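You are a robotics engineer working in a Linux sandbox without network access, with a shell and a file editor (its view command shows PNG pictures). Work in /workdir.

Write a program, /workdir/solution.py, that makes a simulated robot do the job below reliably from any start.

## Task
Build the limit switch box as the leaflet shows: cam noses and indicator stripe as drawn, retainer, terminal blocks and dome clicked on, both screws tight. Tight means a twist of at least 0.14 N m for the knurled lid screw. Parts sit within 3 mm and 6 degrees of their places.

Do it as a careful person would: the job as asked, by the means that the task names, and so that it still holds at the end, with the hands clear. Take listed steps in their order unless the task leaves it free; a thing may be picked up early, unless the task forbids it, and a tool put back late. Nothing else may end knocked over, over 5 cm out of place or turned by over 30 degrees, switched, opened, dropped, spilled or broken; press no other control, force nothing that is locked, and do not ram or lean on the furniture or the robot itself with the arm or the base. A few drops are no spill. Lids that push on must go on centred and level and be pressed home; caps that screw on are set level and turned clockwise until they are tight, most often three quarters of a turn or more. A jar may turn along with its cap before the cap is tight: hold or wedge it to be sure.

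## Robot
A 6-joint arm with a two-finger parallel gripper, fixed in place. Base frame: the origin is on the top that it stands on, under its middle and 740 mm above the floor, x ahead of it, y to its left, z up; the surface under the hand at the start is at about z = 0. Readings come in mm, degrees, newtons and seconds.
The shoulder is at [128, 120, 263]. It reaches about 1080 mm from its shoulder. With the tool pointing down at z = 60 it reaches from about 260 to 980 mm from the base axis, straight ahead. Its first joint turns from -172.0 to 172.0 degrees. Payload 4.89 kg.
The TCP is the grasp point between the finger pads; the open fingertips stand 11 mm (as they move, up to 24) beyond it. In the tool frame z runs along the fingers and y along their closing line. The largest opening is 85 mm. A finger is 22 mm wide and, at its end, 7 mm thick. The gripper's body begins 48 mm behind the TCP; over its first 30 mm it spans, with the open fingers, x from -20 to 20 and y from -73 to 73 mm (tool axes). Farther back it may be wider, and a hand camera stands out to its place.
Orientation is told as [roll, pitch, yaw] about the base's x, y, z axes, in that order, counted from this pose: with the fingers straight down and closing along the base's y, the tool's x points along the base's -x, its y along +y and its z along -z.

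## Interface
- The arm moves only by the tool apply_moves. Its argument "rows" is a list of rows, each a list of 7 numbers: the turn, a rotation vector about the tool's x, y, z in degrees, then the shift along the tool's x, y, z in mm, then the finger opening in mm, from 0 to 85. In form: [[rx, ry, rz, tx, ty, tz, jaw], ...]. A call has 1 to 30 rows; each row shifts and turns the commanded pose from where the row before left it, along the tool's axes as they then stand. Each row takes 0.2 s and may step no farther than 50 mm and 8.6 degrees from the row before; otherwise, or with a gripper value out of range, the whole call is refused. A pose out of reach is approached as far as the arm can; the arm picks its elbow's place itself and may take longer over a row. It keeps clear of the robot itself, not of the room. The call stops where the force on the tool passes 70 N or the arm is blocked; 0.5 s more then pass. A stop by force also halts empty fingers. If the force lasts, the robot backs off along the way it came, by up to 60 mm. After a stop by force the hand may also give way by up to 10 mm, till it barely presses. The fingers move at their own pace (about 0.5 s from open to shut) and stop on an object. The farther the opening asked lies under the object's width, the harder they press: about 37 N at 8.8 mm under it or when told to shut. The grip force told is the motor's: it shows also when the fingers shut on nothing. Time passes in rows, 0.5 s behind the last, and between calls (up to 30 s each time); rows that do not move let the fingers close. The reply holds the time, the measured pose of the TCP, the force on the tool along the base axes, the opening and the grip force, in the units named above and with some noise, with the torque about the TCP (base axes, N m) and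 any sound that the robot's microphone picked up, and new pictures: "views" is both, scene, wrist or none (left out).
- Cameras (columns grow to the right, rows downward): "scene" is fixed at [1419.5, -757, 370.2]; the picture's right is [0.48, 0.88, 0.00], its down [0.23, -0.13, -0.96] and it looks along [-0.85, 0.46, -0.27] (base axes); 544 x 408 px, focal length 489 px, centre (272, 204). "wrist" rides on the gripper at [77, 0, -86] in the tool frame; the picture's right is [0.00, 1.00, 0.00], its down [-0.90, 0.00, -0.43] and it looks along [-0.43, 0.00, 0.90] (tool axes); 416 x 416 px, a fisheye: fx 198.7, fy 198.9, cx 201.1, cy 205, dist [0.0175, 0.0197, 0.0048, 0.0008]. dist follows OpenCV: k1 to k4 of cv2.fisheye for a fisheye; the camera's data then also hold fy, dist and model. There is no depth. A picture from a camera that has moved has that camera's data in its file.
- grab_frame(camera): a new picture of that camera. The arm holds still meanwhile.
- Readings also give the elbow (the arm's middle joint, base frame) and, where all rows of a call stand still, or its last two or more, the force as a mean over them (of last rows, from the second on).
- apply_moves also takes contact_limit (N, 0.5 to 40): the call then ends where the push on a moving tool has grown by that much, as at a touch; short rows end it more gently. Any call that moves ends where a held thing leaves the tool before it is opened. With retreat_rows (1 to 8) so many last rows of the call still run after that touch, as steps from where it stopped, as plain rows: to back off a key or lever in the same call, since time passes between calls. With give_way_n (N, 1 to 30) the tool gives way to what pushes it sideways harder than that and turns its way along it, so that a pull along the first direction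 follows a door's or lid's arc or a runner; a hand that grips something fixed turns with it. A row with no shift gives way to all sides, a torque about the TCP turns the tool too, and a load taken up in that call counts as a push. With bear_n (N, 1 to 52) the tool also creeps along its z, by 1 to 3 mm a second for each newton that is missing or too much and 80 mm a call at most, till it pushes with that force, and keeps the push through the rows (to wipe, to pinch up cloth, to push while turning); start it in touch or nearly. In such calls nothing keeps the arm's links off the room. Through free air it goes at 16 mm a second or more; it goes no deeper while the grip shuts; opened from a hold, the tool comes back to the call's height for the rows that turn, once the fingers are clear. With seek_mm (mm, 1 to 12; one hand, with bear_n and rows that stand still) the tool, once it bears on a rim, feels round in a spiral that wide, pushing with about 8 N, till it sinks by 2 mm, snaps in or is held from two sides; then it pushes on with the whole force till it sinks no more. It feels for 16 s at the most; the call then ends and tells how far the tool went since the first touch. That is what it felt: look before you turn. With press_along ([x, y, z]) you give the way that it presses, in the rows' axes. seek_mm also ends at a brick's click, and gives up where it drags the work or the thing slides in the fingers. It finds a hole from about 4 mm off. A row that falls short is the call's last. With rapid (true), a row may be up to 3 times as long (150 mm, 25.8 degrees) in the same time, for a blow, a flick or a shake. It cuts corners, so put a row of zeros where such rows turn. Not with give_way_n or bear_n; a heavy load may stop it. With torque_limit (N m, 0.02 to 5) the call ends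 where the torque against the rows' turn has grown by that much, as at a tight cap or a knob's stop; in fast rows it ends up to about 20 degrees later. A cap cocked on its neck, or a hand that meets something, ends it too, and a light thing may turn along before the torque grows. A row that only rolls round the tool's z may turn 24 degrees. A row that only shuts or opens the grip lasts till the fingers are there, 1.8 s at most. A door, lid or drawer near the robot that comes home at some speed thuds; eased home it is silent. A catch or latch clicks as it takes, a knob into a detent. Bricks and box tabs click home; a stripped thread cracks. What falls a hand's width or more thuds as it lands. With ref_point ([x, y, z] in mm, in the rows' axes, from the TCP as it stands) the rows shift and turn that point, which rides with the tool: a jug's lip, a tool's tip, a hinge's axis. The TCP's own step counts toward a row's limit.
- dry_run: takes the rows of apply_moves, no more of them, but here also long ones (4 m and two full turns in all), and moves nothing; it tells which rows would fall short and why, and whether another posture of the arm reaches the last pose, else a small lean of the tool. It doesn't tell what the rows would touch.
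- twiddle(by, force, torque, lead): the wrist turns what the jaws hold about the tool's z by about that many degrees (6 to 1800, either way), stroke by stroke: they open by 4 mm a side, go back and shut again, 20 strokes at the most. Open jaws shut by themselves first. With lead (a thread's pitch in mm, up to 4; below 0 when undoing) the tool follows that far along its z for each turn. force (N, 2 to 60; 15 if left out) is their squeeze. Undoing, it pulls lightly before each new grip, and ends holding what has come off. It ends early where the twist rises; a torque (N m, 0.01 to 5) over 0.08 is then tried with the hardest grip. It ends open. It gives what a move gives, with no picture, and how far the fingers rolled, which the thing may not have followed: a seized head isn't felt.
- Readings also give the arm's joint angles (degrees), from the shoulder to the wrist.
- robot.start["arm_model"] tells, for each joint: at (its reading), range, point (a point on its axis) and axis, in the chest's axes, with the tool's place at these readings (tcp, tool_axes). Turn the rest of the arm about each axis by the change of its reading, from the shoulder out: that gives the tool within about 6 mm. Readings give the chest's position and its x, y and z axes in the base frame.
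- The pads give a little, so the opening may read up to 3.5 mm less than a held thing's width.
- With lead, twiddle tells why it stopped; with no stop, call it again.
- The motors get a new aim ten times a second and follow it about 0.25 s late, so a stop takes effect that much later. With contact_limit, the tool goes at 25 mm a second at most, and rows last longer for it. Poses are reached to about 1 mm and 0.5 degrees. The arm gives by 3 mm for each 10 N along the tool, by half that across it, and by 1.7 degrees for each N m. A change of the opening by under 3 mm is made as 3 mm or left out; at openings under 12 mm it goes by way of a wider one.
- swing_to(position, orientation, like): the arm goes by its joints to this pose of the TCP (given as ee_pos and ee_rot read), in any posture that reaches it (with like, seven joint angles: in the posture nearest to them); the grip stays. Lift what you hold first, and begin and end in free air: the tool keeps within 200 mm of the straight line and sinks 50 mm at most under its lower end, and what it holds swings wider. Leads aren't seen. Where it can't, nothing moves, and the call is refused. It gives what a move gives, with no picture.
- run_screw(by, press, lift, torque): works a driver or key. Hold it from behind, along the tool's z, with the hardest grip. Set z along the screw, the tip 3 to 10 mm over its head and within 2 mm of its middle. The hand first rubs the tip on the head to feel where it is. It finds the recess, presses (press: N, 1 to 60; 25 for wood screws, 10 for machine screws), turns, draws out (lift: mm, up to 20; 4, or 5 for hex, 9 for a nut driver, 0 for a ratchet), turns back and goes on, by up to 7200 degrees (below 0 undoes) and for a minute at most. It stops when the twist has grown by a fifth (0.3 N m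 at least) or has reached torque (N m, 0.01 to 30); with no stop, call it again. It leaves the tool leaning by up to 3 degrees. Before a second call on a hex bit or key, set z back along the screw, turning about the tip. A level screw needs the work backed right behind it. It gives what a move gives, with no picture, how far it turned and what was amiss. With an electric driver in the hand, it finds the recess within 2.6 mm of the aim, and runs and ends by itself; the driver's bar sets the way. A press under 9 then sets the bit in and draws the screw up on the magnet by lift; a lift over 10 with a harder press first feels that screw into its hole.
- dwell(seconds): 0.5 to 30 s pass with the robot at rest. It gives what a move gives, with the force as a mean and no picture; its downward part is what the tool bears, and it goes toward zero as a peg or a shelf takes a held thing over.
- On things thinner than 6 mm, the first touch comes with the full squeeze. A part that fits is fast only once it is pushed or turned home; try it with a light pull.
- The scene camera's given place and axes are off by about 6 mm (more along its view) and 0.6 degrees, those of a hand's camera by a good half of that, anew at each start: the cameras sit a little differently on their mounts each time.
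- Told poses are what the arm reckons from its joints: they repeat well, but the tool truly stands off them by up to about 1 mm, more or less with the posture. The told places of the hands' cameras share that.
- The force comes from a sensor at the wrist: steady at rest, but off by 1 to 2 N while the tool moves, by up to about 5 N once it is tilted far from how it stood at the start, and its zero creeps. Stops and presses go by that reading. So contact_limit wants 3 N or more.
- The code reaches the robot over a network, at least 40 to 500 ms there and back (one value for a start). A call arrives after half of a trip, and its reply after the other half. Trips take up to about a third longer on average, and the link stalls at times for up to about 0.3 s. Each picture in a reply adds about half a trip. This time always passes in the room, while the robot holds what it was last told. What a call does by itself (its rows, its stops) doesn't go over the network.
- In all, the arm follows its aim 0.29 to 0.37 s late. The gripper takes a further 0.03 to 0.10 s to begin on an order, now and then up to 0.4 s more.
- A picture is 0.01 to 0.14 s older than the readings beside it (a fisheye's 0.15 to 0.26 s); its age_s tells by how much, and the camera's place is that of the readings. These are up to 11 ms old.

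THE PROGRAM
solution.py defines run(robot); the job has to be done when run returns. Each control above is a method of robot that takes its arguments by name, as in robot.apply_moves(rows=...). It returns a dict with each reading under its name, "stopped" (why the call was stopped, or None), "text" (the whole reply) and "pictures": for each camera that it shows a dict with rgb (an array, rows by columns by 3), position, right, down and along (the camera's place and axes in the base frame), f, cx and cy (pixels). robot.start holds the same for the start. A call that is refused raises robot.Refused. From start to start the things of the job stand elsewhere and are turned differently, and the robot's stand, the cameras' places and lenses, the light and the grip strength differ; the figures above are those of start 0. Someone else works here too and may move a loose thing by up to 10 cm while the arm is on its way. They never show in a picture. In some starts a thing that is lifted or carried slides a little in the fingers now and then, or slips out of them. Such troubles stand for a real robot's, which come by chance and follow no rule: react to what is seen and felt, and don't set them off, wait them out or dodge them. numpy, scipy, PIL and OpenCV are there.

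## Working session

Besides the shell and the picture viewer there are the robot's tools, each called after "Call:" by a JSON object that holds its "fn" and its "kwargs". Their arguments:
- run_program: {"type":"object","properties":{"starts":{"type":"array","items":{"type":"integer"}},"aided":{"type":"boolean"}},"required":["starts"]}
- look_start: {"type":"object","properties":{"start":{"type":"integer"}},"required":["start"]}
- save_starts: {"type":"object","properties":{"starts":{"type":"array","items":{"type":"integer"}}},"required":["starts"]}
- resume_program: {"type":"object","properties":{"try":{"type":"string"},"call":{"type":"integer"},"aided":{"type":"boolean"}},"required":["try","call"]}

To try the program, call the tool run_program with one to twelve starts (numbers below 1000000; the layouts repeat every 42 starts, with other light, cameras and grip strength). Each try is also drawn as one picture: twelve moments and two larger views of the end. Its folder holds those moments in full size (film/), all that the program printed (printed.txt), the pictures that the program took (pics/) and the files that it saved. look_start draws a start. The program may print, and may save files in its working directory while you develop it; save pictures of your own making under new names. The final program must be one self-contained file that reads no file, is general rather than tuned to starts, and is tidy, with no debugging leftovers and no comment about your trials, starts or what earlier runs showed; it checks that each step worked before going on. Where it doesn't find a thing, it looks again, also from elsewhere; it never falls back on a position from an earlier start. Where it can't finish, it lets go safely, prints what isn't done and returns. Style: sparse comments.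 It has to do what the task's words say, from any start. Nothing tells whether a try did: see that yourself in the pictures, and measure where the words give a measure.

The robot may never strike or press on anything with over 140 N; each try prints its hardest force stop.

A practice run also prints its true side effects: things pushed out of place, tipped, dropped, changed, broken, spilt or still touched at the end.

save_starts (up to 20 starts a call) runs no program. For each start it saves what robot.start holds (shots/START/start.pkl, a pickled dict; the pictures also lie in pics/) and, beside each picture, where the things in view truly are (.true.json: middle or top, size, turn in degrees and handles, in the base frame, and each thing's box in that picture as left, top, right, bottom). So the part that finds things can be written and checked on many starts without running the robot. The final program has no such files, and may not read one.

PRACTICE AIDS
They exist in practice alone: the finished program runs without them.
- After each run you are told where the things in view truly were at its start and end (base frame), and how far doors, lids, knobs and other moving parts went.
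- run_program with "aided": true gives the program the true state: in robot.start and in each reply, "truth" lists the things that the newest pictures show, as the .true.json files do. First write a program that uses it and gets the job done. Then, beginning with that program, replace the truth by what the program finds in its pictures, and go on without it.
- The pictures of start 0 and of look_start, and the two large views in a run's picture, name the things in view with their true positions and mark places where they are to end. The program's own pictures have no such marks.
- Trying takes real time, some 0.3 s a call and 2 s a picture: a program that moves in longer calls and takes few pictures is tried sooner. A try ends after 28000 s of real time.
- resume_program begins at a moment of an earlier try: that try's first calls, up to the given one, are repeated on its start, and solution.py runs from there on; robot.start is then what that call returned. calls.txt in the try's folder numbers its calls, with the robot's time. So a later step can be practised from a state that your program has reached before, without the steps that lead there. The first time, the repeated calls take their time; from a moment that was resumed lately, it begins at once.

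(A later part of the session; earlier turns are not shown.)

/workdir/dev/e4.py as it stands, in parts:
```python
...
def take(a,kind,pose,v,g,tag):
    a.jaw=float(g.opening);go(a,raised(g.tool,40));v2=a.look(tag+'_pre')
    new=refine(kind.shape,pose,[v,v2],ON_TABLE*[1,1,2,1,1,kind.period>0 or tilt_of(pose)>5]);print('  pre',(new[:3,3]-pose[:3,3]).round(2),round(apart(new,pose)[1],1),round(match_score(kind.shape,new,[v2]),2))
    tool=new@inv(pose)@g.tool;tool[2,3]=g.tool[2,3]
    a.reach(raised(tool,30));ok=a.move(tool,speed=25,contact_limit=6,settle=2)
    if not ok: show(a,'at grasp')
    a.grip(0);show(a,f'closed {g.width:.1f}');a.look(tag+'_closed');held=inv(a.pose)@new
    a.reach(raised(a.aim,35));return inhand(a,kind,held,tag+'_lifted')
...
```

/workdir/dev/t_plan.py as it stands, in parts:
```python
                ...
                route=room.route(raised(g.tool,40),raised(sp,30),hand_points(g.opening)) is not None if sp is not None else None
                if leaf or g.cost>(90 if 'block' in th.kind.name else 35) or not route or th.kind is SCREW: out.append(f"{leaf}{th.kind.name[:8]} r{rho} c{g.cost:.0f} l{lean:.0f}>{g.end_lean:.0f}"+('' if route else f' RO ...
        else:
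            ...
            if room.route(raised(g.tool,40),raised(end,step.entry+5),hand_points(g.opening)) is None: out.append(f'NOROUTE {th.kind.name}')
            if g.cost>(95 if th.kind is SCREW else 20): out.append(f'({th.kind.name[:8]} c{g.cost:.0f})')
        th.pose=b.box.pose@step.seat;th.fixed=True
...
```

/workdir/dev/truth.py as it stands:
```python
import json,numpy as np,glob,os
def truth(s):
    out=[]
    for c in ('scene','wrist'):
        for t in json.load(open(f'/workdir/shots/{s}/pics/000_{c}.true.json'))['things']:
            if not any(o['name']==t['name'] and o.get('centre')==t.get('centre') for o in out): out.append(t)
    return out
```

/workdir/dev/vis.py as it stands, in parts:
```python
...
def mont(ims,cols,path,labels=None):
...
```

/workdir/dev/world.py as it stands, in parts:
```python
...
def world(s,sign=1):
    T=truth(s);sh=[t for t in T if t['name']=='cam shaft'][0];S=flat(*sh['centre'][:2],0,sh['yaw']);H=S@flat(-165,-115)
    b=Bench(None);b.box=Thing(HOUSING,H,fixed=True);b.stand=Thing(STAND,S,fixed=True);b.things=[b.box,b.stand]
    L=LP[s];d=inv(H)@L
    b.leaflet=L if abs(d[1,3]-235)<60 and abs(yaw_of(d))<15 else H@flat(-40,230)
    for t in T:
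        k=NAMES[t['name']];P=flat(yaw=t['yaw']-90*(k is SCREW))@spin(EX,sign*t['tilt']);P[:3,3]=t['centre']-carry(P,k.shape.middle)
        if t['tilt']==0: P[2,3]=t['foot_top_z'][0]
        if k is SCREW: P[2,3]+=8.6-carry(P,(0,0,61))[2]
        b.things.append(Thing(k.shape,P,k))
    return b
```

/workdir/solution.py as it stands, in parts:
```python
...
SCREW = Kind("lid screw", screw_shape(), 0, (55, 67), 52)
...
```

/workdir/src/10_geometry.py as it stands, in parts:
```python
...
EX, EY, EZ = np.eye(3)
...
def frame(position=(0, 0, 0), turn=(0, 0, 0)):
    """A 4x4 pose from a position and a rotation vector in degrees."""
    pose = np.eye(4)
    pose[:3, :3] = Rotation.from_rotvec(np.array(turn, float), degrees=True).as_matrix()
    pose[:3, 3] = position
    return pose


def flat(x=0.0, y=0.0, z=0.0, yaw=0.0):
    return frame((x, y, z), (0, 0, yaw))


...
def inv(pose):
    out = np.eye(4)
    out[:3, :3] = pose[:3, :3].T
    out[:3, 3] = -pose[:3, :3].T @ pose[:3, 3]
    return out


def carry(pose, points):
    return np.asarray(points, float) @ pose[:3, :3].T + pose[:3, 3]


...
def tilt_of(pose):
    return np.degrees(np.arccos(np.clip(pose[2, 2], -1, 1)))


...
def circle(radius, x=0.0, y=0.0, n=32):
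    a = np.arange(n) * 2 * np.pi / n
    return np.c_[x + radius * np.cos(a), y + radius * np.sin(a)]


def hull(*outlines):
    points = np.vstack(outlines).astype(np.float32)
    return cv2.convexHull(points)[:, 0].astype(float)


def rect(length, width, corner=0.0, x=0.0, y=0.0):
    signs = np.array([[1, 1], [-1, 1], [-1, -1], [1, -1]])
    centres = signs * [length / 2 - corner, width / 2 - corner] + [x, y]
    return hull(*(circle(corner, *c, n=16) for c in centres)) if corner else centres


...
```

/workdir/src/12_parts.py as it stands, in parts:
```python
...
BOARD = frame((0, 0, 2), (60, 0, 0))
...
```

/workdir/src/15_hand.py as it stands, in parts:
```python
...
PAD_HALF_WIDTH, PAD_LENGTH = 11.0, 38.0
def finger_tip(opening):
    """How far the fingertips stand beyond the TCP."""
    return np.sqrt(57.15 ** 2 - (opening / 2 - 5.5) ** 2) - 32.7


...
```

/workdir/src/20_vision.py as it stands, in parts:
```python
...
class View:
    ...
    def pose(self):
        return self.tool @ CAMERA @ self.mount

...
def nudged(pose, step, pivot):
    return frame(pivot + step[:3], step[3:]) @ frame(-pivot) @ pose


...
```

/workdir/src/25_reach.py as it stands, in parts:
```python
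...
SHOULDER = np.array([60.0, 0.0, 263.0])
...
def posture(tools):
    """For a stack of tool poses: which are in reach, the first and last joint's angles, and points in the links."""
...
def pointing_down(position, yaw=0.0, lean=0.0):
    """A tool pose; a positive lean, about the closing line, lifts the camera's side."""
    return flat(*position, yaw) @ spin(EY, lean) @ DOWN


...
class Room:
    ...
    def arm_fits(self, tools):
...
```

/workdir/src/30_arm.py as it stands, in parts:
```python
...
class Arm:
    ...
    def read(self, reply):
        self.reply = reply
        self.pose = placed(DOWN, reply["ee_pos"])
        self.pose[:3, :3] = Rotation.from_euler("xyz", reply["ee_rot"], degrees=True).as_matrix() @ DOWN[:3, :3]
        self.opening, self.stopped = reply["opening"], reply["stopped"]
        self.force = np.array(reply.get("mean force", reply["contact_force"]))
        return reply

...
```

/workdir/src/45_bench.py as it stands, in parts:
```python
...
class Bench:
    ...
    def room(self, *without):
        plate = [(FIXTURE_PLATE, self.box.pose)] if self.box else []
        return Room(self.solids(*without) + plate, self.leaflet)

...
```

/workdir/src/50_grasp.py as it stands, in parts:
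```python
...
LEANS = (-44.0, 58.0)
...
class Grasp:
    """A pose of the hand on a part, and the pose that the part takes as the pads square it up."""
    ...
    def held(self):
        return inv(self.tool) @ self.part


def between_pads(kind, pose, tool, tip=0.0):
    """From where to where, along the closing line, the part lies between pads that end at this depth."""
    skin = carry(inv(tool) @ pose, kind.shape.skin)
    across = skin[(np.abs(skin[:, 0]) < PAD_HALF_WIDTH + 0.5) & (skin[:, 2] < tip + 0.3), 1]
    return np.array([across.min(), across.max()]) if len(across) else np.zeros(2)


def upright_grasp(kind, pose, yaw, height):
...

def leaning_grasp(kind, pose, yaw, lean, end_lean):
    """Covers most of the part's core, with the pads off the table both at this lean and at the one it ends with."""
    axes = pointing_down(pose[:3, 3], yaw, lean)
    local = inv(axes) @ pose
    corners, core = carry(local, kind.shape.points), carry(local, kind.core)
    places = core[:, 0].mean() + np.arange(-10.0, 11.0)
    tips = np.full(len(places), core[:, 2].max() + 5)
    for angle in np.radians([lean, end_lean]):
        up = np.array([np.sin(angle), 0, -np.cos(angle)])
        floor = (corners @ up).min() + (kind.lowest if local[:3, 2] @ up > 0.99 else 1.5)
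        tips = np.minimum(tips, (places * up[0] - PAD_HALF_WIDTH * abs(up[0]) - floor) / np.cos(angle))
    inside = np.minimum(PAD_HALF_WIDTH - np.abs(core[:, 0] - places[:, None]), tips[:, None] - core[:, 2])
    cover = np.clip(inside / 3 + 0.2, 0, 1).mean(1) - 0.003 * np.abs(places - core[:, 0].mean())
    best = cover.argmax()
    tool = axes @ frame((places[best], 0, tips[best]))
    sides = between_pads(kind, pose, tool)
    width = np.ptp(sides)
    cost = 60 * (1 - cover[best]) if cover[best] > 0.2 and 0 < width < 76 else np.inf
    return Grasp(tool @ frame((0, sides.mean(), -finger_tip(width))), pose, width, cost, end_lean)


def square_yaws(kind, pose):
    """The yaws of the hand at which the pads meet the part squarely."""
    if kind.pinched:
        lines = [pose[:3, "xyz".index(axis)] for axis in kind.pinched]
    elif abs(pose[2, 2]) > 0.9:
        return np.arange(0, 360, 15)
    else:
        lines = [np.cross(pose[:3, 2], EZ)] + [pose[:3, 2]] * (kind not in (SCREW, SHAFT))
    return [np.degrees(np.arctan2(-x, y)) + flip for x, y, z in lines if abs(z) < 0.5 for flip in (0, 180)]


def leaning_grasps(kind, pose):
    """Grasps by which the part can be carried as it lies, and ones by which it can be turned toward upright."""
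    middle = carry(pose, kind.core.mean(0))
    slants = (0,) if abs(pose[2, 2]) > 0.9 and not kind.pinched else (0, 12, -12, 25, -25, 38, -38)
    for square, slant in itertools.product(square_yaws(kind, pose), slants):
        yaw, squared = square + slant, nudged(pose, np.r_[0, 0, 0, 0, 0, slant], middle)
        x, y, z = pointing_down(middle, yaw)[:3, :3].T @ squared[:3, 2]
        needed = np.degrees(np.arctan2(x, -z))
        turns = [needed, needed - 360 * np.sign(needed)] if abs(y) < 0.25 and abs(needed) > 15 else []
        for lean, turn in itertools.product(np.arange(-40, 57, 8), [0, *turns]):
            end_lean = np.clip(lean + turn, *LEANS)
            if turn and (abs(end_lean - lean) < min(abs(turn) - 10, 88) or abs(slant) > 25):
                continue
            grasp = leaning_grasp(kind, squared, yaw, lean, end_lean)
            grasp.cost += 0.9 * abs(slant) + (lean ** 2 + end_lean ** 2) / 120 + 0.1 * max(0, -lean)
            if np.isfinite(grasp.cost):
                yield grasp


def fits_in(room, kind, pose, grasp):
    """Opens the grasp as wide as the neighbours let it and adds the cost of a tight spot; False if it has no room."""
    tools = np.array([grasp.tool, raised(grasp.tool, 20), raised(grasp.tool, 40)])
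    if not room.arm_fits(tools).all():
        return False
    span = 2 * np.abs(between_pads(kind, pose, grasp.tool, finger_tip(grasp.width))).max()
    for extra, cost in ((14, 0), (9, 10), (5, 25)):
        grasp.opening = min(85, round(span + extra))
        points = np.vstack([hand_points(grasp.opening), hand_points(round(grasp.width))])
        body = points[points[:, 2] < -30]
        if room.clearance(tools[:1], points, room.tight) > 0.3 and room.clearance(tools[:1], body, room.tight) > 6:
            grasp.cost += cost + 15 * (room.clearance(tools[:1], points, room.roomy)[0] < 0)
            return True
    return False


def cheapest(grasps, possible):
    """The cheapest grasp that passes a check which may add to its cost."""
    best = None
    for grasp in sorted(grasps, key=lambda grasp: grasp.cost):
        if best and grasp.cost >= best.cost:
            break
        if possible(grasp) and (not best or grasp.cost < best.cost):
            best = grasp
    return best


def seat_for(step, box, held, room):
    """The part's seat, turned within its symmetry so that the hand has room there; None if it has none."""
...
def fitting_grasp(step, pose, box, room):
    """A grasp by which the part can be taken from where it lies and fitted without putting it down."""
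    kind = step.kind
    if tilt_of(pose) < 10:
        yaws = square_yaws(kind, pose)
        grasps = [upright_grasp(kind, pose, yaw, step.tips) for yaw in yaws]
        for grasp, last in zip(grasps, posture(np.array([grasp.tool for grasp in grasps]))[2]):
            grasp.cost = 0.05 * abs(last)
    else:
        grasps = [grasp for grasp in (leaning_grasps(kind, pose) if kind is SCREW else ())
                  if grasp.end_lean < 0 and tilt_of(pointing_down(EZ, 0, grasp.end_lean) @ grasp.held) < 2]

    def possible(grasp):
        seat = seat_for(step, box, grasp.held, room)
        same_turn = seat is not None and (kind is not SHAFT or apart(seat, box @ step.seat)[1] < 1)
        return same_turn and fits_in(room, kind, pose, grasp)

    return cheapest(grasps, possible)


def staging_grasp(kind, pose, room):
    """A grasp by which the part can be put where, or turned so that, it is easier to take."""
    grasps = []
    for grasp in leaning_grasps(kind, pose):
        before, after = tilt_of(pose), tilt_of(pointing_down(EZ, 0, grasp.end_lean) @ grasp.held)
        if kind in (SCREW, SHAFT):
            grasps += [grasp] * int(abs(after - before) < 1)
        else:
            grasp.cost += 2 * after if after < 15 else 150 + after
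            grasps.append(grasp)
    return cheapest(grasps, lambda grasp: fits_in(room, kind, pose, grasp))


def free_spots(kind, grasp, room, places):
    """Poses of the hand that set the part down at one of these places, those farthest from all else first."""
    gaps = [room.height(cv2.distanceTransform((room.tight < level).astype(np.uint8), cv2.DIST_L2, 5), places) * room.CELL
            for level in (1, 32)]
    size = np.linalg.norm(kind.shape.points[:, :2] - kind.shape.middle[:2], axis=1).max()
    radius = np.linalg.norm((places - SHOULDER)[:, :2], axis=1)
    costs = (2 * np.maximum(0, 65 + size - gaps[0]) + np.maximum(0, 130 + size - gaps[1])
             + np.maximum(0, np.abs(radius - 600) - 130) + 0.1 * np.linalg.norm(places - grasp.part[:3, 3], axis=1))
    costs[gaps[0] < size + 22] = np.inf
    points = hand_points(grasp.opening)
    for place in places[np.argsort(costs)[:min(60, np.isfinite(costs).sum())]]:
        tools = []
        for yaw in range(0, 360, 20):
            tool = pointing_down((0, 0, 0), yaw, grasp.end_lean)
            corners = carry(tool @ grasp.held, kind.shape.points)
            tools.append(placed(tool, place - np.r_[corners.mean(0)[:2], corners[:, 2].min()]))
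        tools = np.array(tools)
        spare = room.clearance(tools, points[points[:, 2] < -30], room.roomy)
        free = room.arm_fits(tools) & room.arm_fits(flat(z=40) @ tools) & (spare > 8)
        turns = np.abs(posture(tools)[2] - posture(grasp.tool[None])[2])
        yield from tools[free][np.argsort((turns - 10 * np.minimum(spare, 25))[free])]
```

View /workdir/v/a.jpg

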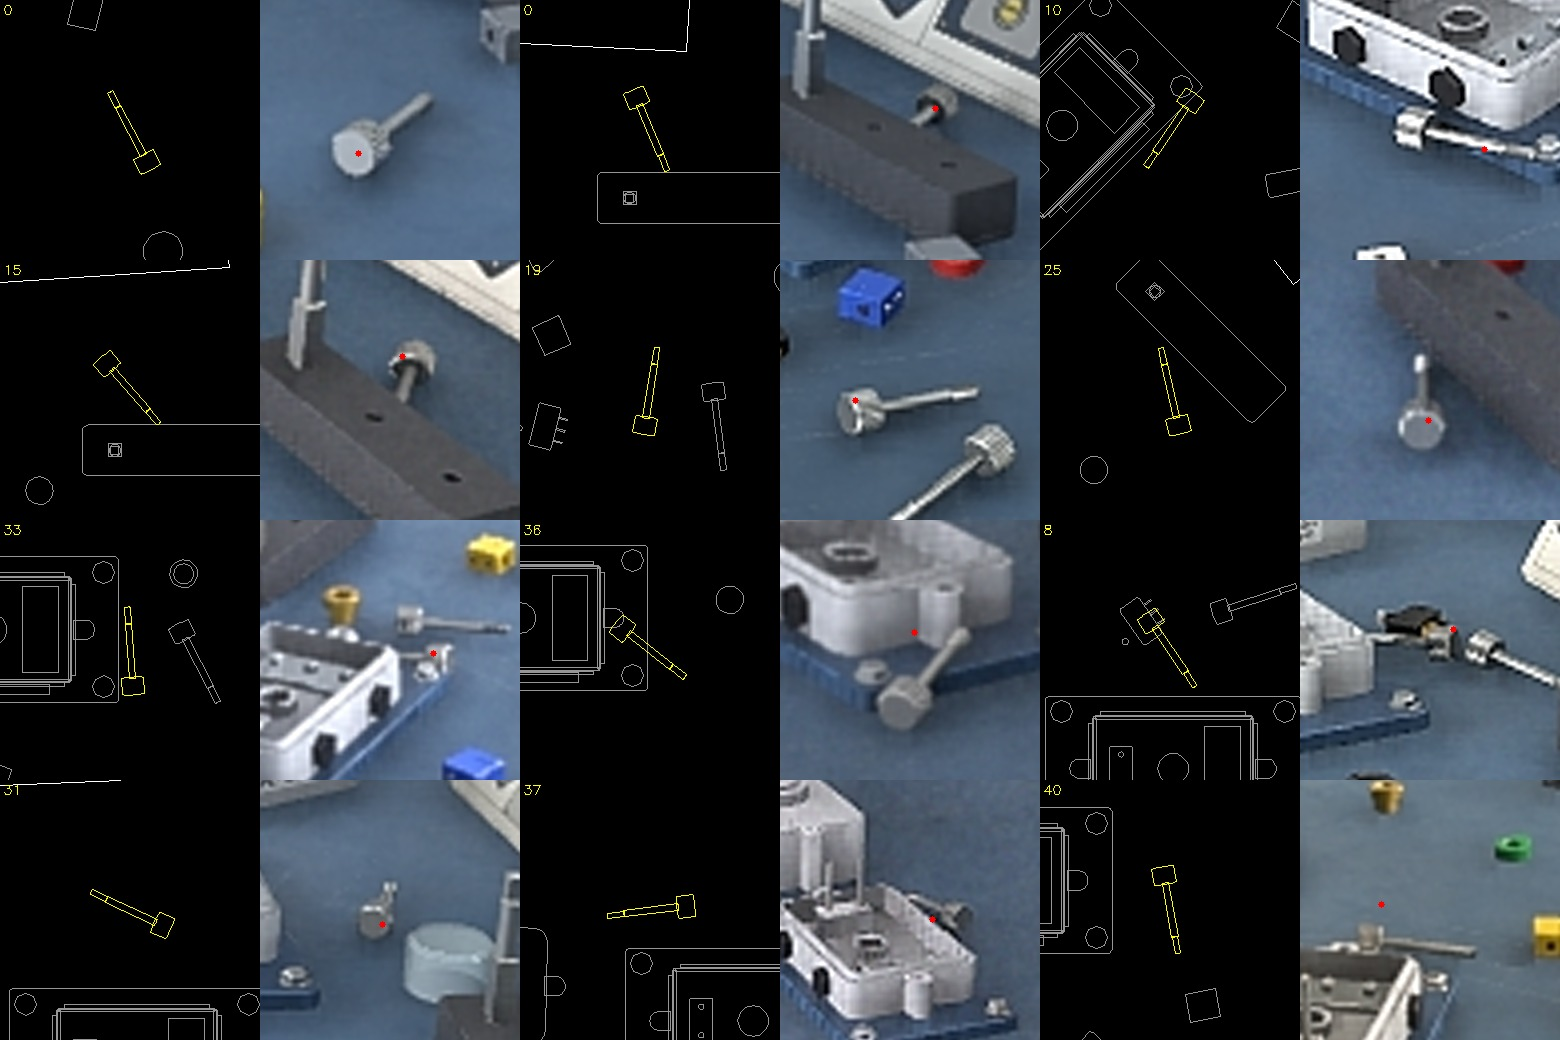

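```bash
cd /workdir; sed -i "s/P=flat(yaw=t\['yaw'\]-90\*(k is SCREW))/P=flat(yaw=t['yaw']-(k is SCREW)*(90+180*(t['tilt']>90)))/" dev/world.py; cat > /tmp/t.py <<'E'
exec(open('/workdir/dev/lib.py').read());exec(open('/workdir/dev/world.py').read())
for s,rho in ((0,899),(2,856),(4,580),(9,765),(12,720),(20,789),(23,771),(26,570),(29,847),(35,435)):
    b=world(s)
    while np.linalg.norm((carry(b.leaflet@BOARD,(-210,305,0))-SHOULDER)[:2])<245: b.leaflet=b.leaflet@flat(5)
    th=min((t for t in b.things if t.kind is SCREW),key=lambda t:abs(np.linalg.norm((t.middle-SHOULDER)[:2])-rho))
    b.things=[t for t in b.things if t.fixed or t is th];room=b.room(th);st=STEPS[13]
    G=[g for g in leaning_grasps(SCREW,th.pose) if g.end_lean<0 and tilt_of(pointing_down(EZ,0,g.end_lean)@g.held)<2]
    T=np.array([g.tool for g in G]);r,f,l,_=posture(T)
    print(s,(inv(b.box.pose)@th.pose)[:2,3].round(),len(G),'seat',sum(seat_for(st,b.box.pose,g.held,room) is not None for g in G),'reach',r.sum(),'arm',room.arm_fits(T).sum(),'fits',sum(fits_in(room,SCREW,th.pose,g) for g in G),l.round()[::3])
E
python3 /tmp/t.py
```

```text
0 [328.  13.] 15 seat 15 reach 0 arm 0 fits 0 [20. 12. 29.  4. 40.]
2 [313. 102.] 15 seat 15 reach 0 arm 0 fits 0 [-37. -48. -27. -61. -18.]
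4 [ 96. 165.] 15 seat 15 reach 15 arm 15 fits 2 [41. 32. 52. 23. 65.]
9 [ 153. -145.] 15 seat 15 reach 0 arm 0 fits 0 [  4.  -3.  12. -12.  21.]
12 [ 102. -152.] 15 seat 15 reach 9 arm 8 fits 1 [-177.  171. -164.  157. -150.]
20 [255.   3.] 15 seat 15 reach 2 arm 0 fits 0 [-35. -45. -25. -58. -16.]
23 [215. -73.] 15 seat 15 reach 0 arm 0 fits 0 [-18. -27. -10. -37.  -2.]
26 [ 45. 164.] 15 seat 15 reach 15 arm 15 fits 1 [55. 44. 67. 34. 83.]
29 [ 271. -107.] 15 seat 15 reach 0 arm 0 fits 0 [  3.  -4.  11. -13.  20.]
35 [ -7. 113.] 15 seat 15 reach 12 arm 0 fits 0 [-149. -165. -132.  178. -114.]
```

```bash
cd /workdir; python3 - <<'E'
p='src/50_grasp.py';s=open(p).read()
a=s.index('def leaning_grasp(');b=s.index('def square_yaws')
s=s[:a]+'''def leaning_grasp(kind, pose, yaw, lean, end_lean, core, aside=0.0, higher=0.0):
    """Covers most of the core, with the pads off the table both at this lean and at the one it ends with."""
    axes = pointing_down(pose[:3, 3], yaw, lean)
    local = inv(axes) @ pose
    corners, core = carry(local, kind.shape.points), carry(local, core)
    places = core[:, 0].mean() + (np.array([aside]) if aside else np.arange(-10.0, 11.0))
    tips = np.full(len(places), core[:, 2].max() + 5)
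    for angle in np.radians([lean, end_lean]):
        up = np.array([np.sin(angle), 0, -np.cos(angle)])
        floor = (corners @ up).min() + higher + (kind.lowest if local[:3, 2] @ up > 0.99 else 1.5)
        tips = np.minimum(tips, (places * up[0] - PAD_HALF_WIDTH * abs(up[0]) - floor) / np.cos(angle))
    inside = np.minimum(PAD_HALF_WIDTH - np.abs(core[:, 0] - places[:, None]), tips[:, None] - core[:, 2])
    cover = np.clip(inside / 3 + 0.2, 0, 1).mean(1) - 0.003 * np.abs(places - core[:, 0].mean())
    best = cover.argmax()
    tool = axes @ frame((places[best], 0, tips[best]))
    sides = between_pads(kind, pose, tool)
    width = np.ptp(sides)
    cost = 60 * (1 - cover[best]) if cover[best] > 0.2 and 0 < width < 76 else np.inf
    cost += (lean ** 2 + end_lean ** 2) / 120 + 0.1 * max(0, -lean) + 2 * abs(aside) + 3 * higher
    return Grasp(tool @ frame((0, sides.mean(), -finger_tip(width))), pose, width, cost, end_lean)


'''+s[b:]
a=s.index('def leaning_grasps(');b=s.index('def fits_in')
s=s[:a]+'''def squared_up(kind, pose):
    """Yaws of the hand, each with its slant to the part and the pose into which the pads turn the part."""
    slants = (0,) if abs(pose[2, 2]) > 0.9 and not kind.pinched else (0, 12, -12, 25, -25, 38, -38)
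    for square, slant in itertools.product(square_yaws(kind, pose), slants):
        yield square + slant, abs(slant), nudged(pose, np.r_[0, 0, 0, 0, 0, slant], carry(pose, kind.core.mean(0)))


def turning_grasps(kind, pose):
    """Grasps by which a lying part can be turned upright, or an upturned one at least on its side."""
    for yaw, slant, squared in squared_up(kind, pose):
        x, y, z = pointing_down(EZ, yaw)[:3, :3].T @ squared[:3, 2]
        needed = np.degrees(np.arctan2(x, -z))
        if abs(y) < 0.25 and abs(needed) > 15 and slant < 30:
            for lean, turn in itertools.product(range(-40, 57, 8), (needed, needed - 360 * np.sign(needed))):
                end_lean = np.clip(lean + turn, *LEANS)
                if abs(end_lean - lean) >= min(abs(turn) - 10, 88):
                    yield leaning_grasp(kind, squared, yaw, lean, end_lean, kind.core).dearer(0.9 * slant)


def carrying_grasps(kind, pose, cramped):
    """Grasps by which the part can be carried as it lies; for a cramped spot also ones at its edge."""
    shifts = list(itertools.product((0, 5, -5, 9, -9), (0, 3, 6))) if cramped else [(0, 0)]
    leans = (0, -16, 16, 32) if cramped else range(-40, 57, 8)
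    for (yaw, slant, squared), lean, shift in itertools.product(squared_up(kind, pose), leans, shifts):
        yield leaning_grasp(kind, squared, yaw, lean, lean, kind.core, *shift).dearer(0.9 * slant)
    if cramped and kind is SCREW:
        for square, lean, shift in itertools.product(square_yaws(kind, pose), leans, shifts):
            yield leaning_grasp(kind, pose, square + 90, lean, lean, np.array([EZ, 66 * EZ]), *shift)
            yield leaning_grasp(kind, pose, square, lean, lean, kind.core - 33 * EZ, *shift)


'''+s[b:]
s=s.replace('''        return inv(self.tool) @ self.part
''','''        return inv(self.tool) @ self.part

    @property
    def end_tilt(self):
        return tilt_of(pointing_down(EZ, 0, self.end_lean) @ self.held)

    def dearer(self, cost):
        self.cost += cost
        return self
''')
s=s.replace("        if best and grasp.cost >= best.cost:","        if grasp.cost >= (best.cost if best else np.inf):")
a=s.index('        grasps = [grasp for grasp in (leaning_grasps');b=s.index('    def possible')
s=s[:a]+'''        grasps = [grasp for grasp in (turning_grasps(kind, pose) if kind is SCREW else ())
                  if grasp.end_lean < 0 and grasp.end_tilt < 2]

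'''+s[b:]
a=s.index('def staging_grasp');b=s.index('def free_spots')
s=s[:a]+'''def staging_grasp(kind, pose, room):
    """A grasp by which the part can be put where, or turned so that, it is easier to take."""
    for cramped in (False, True):
        grasps = list(carrying_grasps(kind, pose, cramped))
        if kind is not SCREW and not cramped:
            grasps += turning_grasps(kind, pose)
        grasps = [grasp.dearer(grasp.end_tilt + 150 * (grasp.end_tilt > 15)) for grasp in grasps]
        best = cheapest(grasps, lambda grasp: fits_in(room, kind, pose, grasp))
        if best:
            return best
    return None


'''+s[b:]
open(p,'w').write(s)
p='dev/t_plan.py';s=open(p).read()
s=s.replace("(90 if 'block' in th.kind.name else 35) or not route or th.kind is SCREW:","(290 if 'block' in th.kind.name or th.kind is SCREW else 50) or not route:").replace("if g.cost>(95 if th.kind is SCREW else 20)","if 0")
open(p,'w').write(s)
E
(python3 dev/t_plan.py $(seq 0 2 41) > /tmp/p0.txt 2>&1 & python3 dev/t_plan.py $(seq 1 2 41) > /tmp/p1.txt 2>&1; wait); sort -n /tmp/p0.txt /tmp/p1.txt | awk 'NF>2'
```

```text
0 2s lid scre r899 c234 l0>0 ROUTE False
2 1s microswi r303 c62 l16>16
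4 2s LEAF red cam r957 c54 l24>24
7 1s red cam r959 c59 l40>40
8 1s microswi r418 c58 l8>8
10 3s NONE lid screw 658
12 2s LEAF grey ter r1045 c63 l56>-34
17 2s yellow t r702 c317 l16>16
20 3s LEAF indicato r648 c0 l0>0
21 1s retainer r167 c57 l40>40
27 1s grey ter r1013 c302 l48>48
30 3s green ca r684 c67 l0>0 | LEAF blue ter r637 c58 l24>58
34 1s red cam r510 c71 l8>8 | green ca r929 c50 l32>32 | blue ter r707 c428 l40>58 | lid scre r961 c300 l40>40
38 1s insulato r159 c67 l40>40 | lid scre r911 c308 l0>0
39 2s microswi r266 c53 l32>32 | yellow t r1010 c308 l56>56 | indicato r965 c69 l32>32
40 2s LEAF grey ter r1039 c67 l40>50
41 3s lid scre r475 c348 l0>0 | LEAF indicato r996 c24 l24>24
```

```bash
cd /workdir; cat > dev/t_map.py <<'E'
exec(open('/workdir/dev/lib.py').read());exec(open('/workdir/dev/world.py').read())
ims=[];lab=[]
for s in map(int,sys.argv[1:]):
    b=world(s);im=np.zeros((400,500,3),np.uint8);A=inv(b.box.pose);px=lambda P:np.round(carry(A,P)[:,:2]*[.4,-.4]+[270,240]).astype(np.int32)
    for t in b.things:
        for cs in t.shape.corners: cv2.polylines(im,[px(np.c_[hull(carry(t.pose,cs)[:,:2]),np.zeros(len(hull(carry(t.pose,cs)[:,:2])))])],True,(255,255,0))
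    L=b.leaflet
    for col in ((255,255,255),(0,255,0)):
        cv2.polylines(im,[px(carry(L,np.c_[rect(420,190,y=95),np.zeros(4)])),px(carry(L,[(-210,152,0),(210,152,0)]))],True,col)
        while np.linalg.norm((carry(L@BOARD,(-210,305,0))-SHOULDER)[:2])<245: L=L@flat(5)
    for r in (218,920): cv2.polylines(im,[px(np.c_[circle(r,60,n=90),np.zeros(90)])],True,(255,80,80))
    cv2.polylines(im,[px(np.c_[rect(280,356,x=13,y=-41),np.zeros(4)])],True,(120,120,255))
    ims.append(im);lab.append(s)
mont(ims,3,'v/a.jpg',lab)
E
python3 dev/t_map.py 4 12 20 30 34 40 41 1 22
```

```text
(no output)
```

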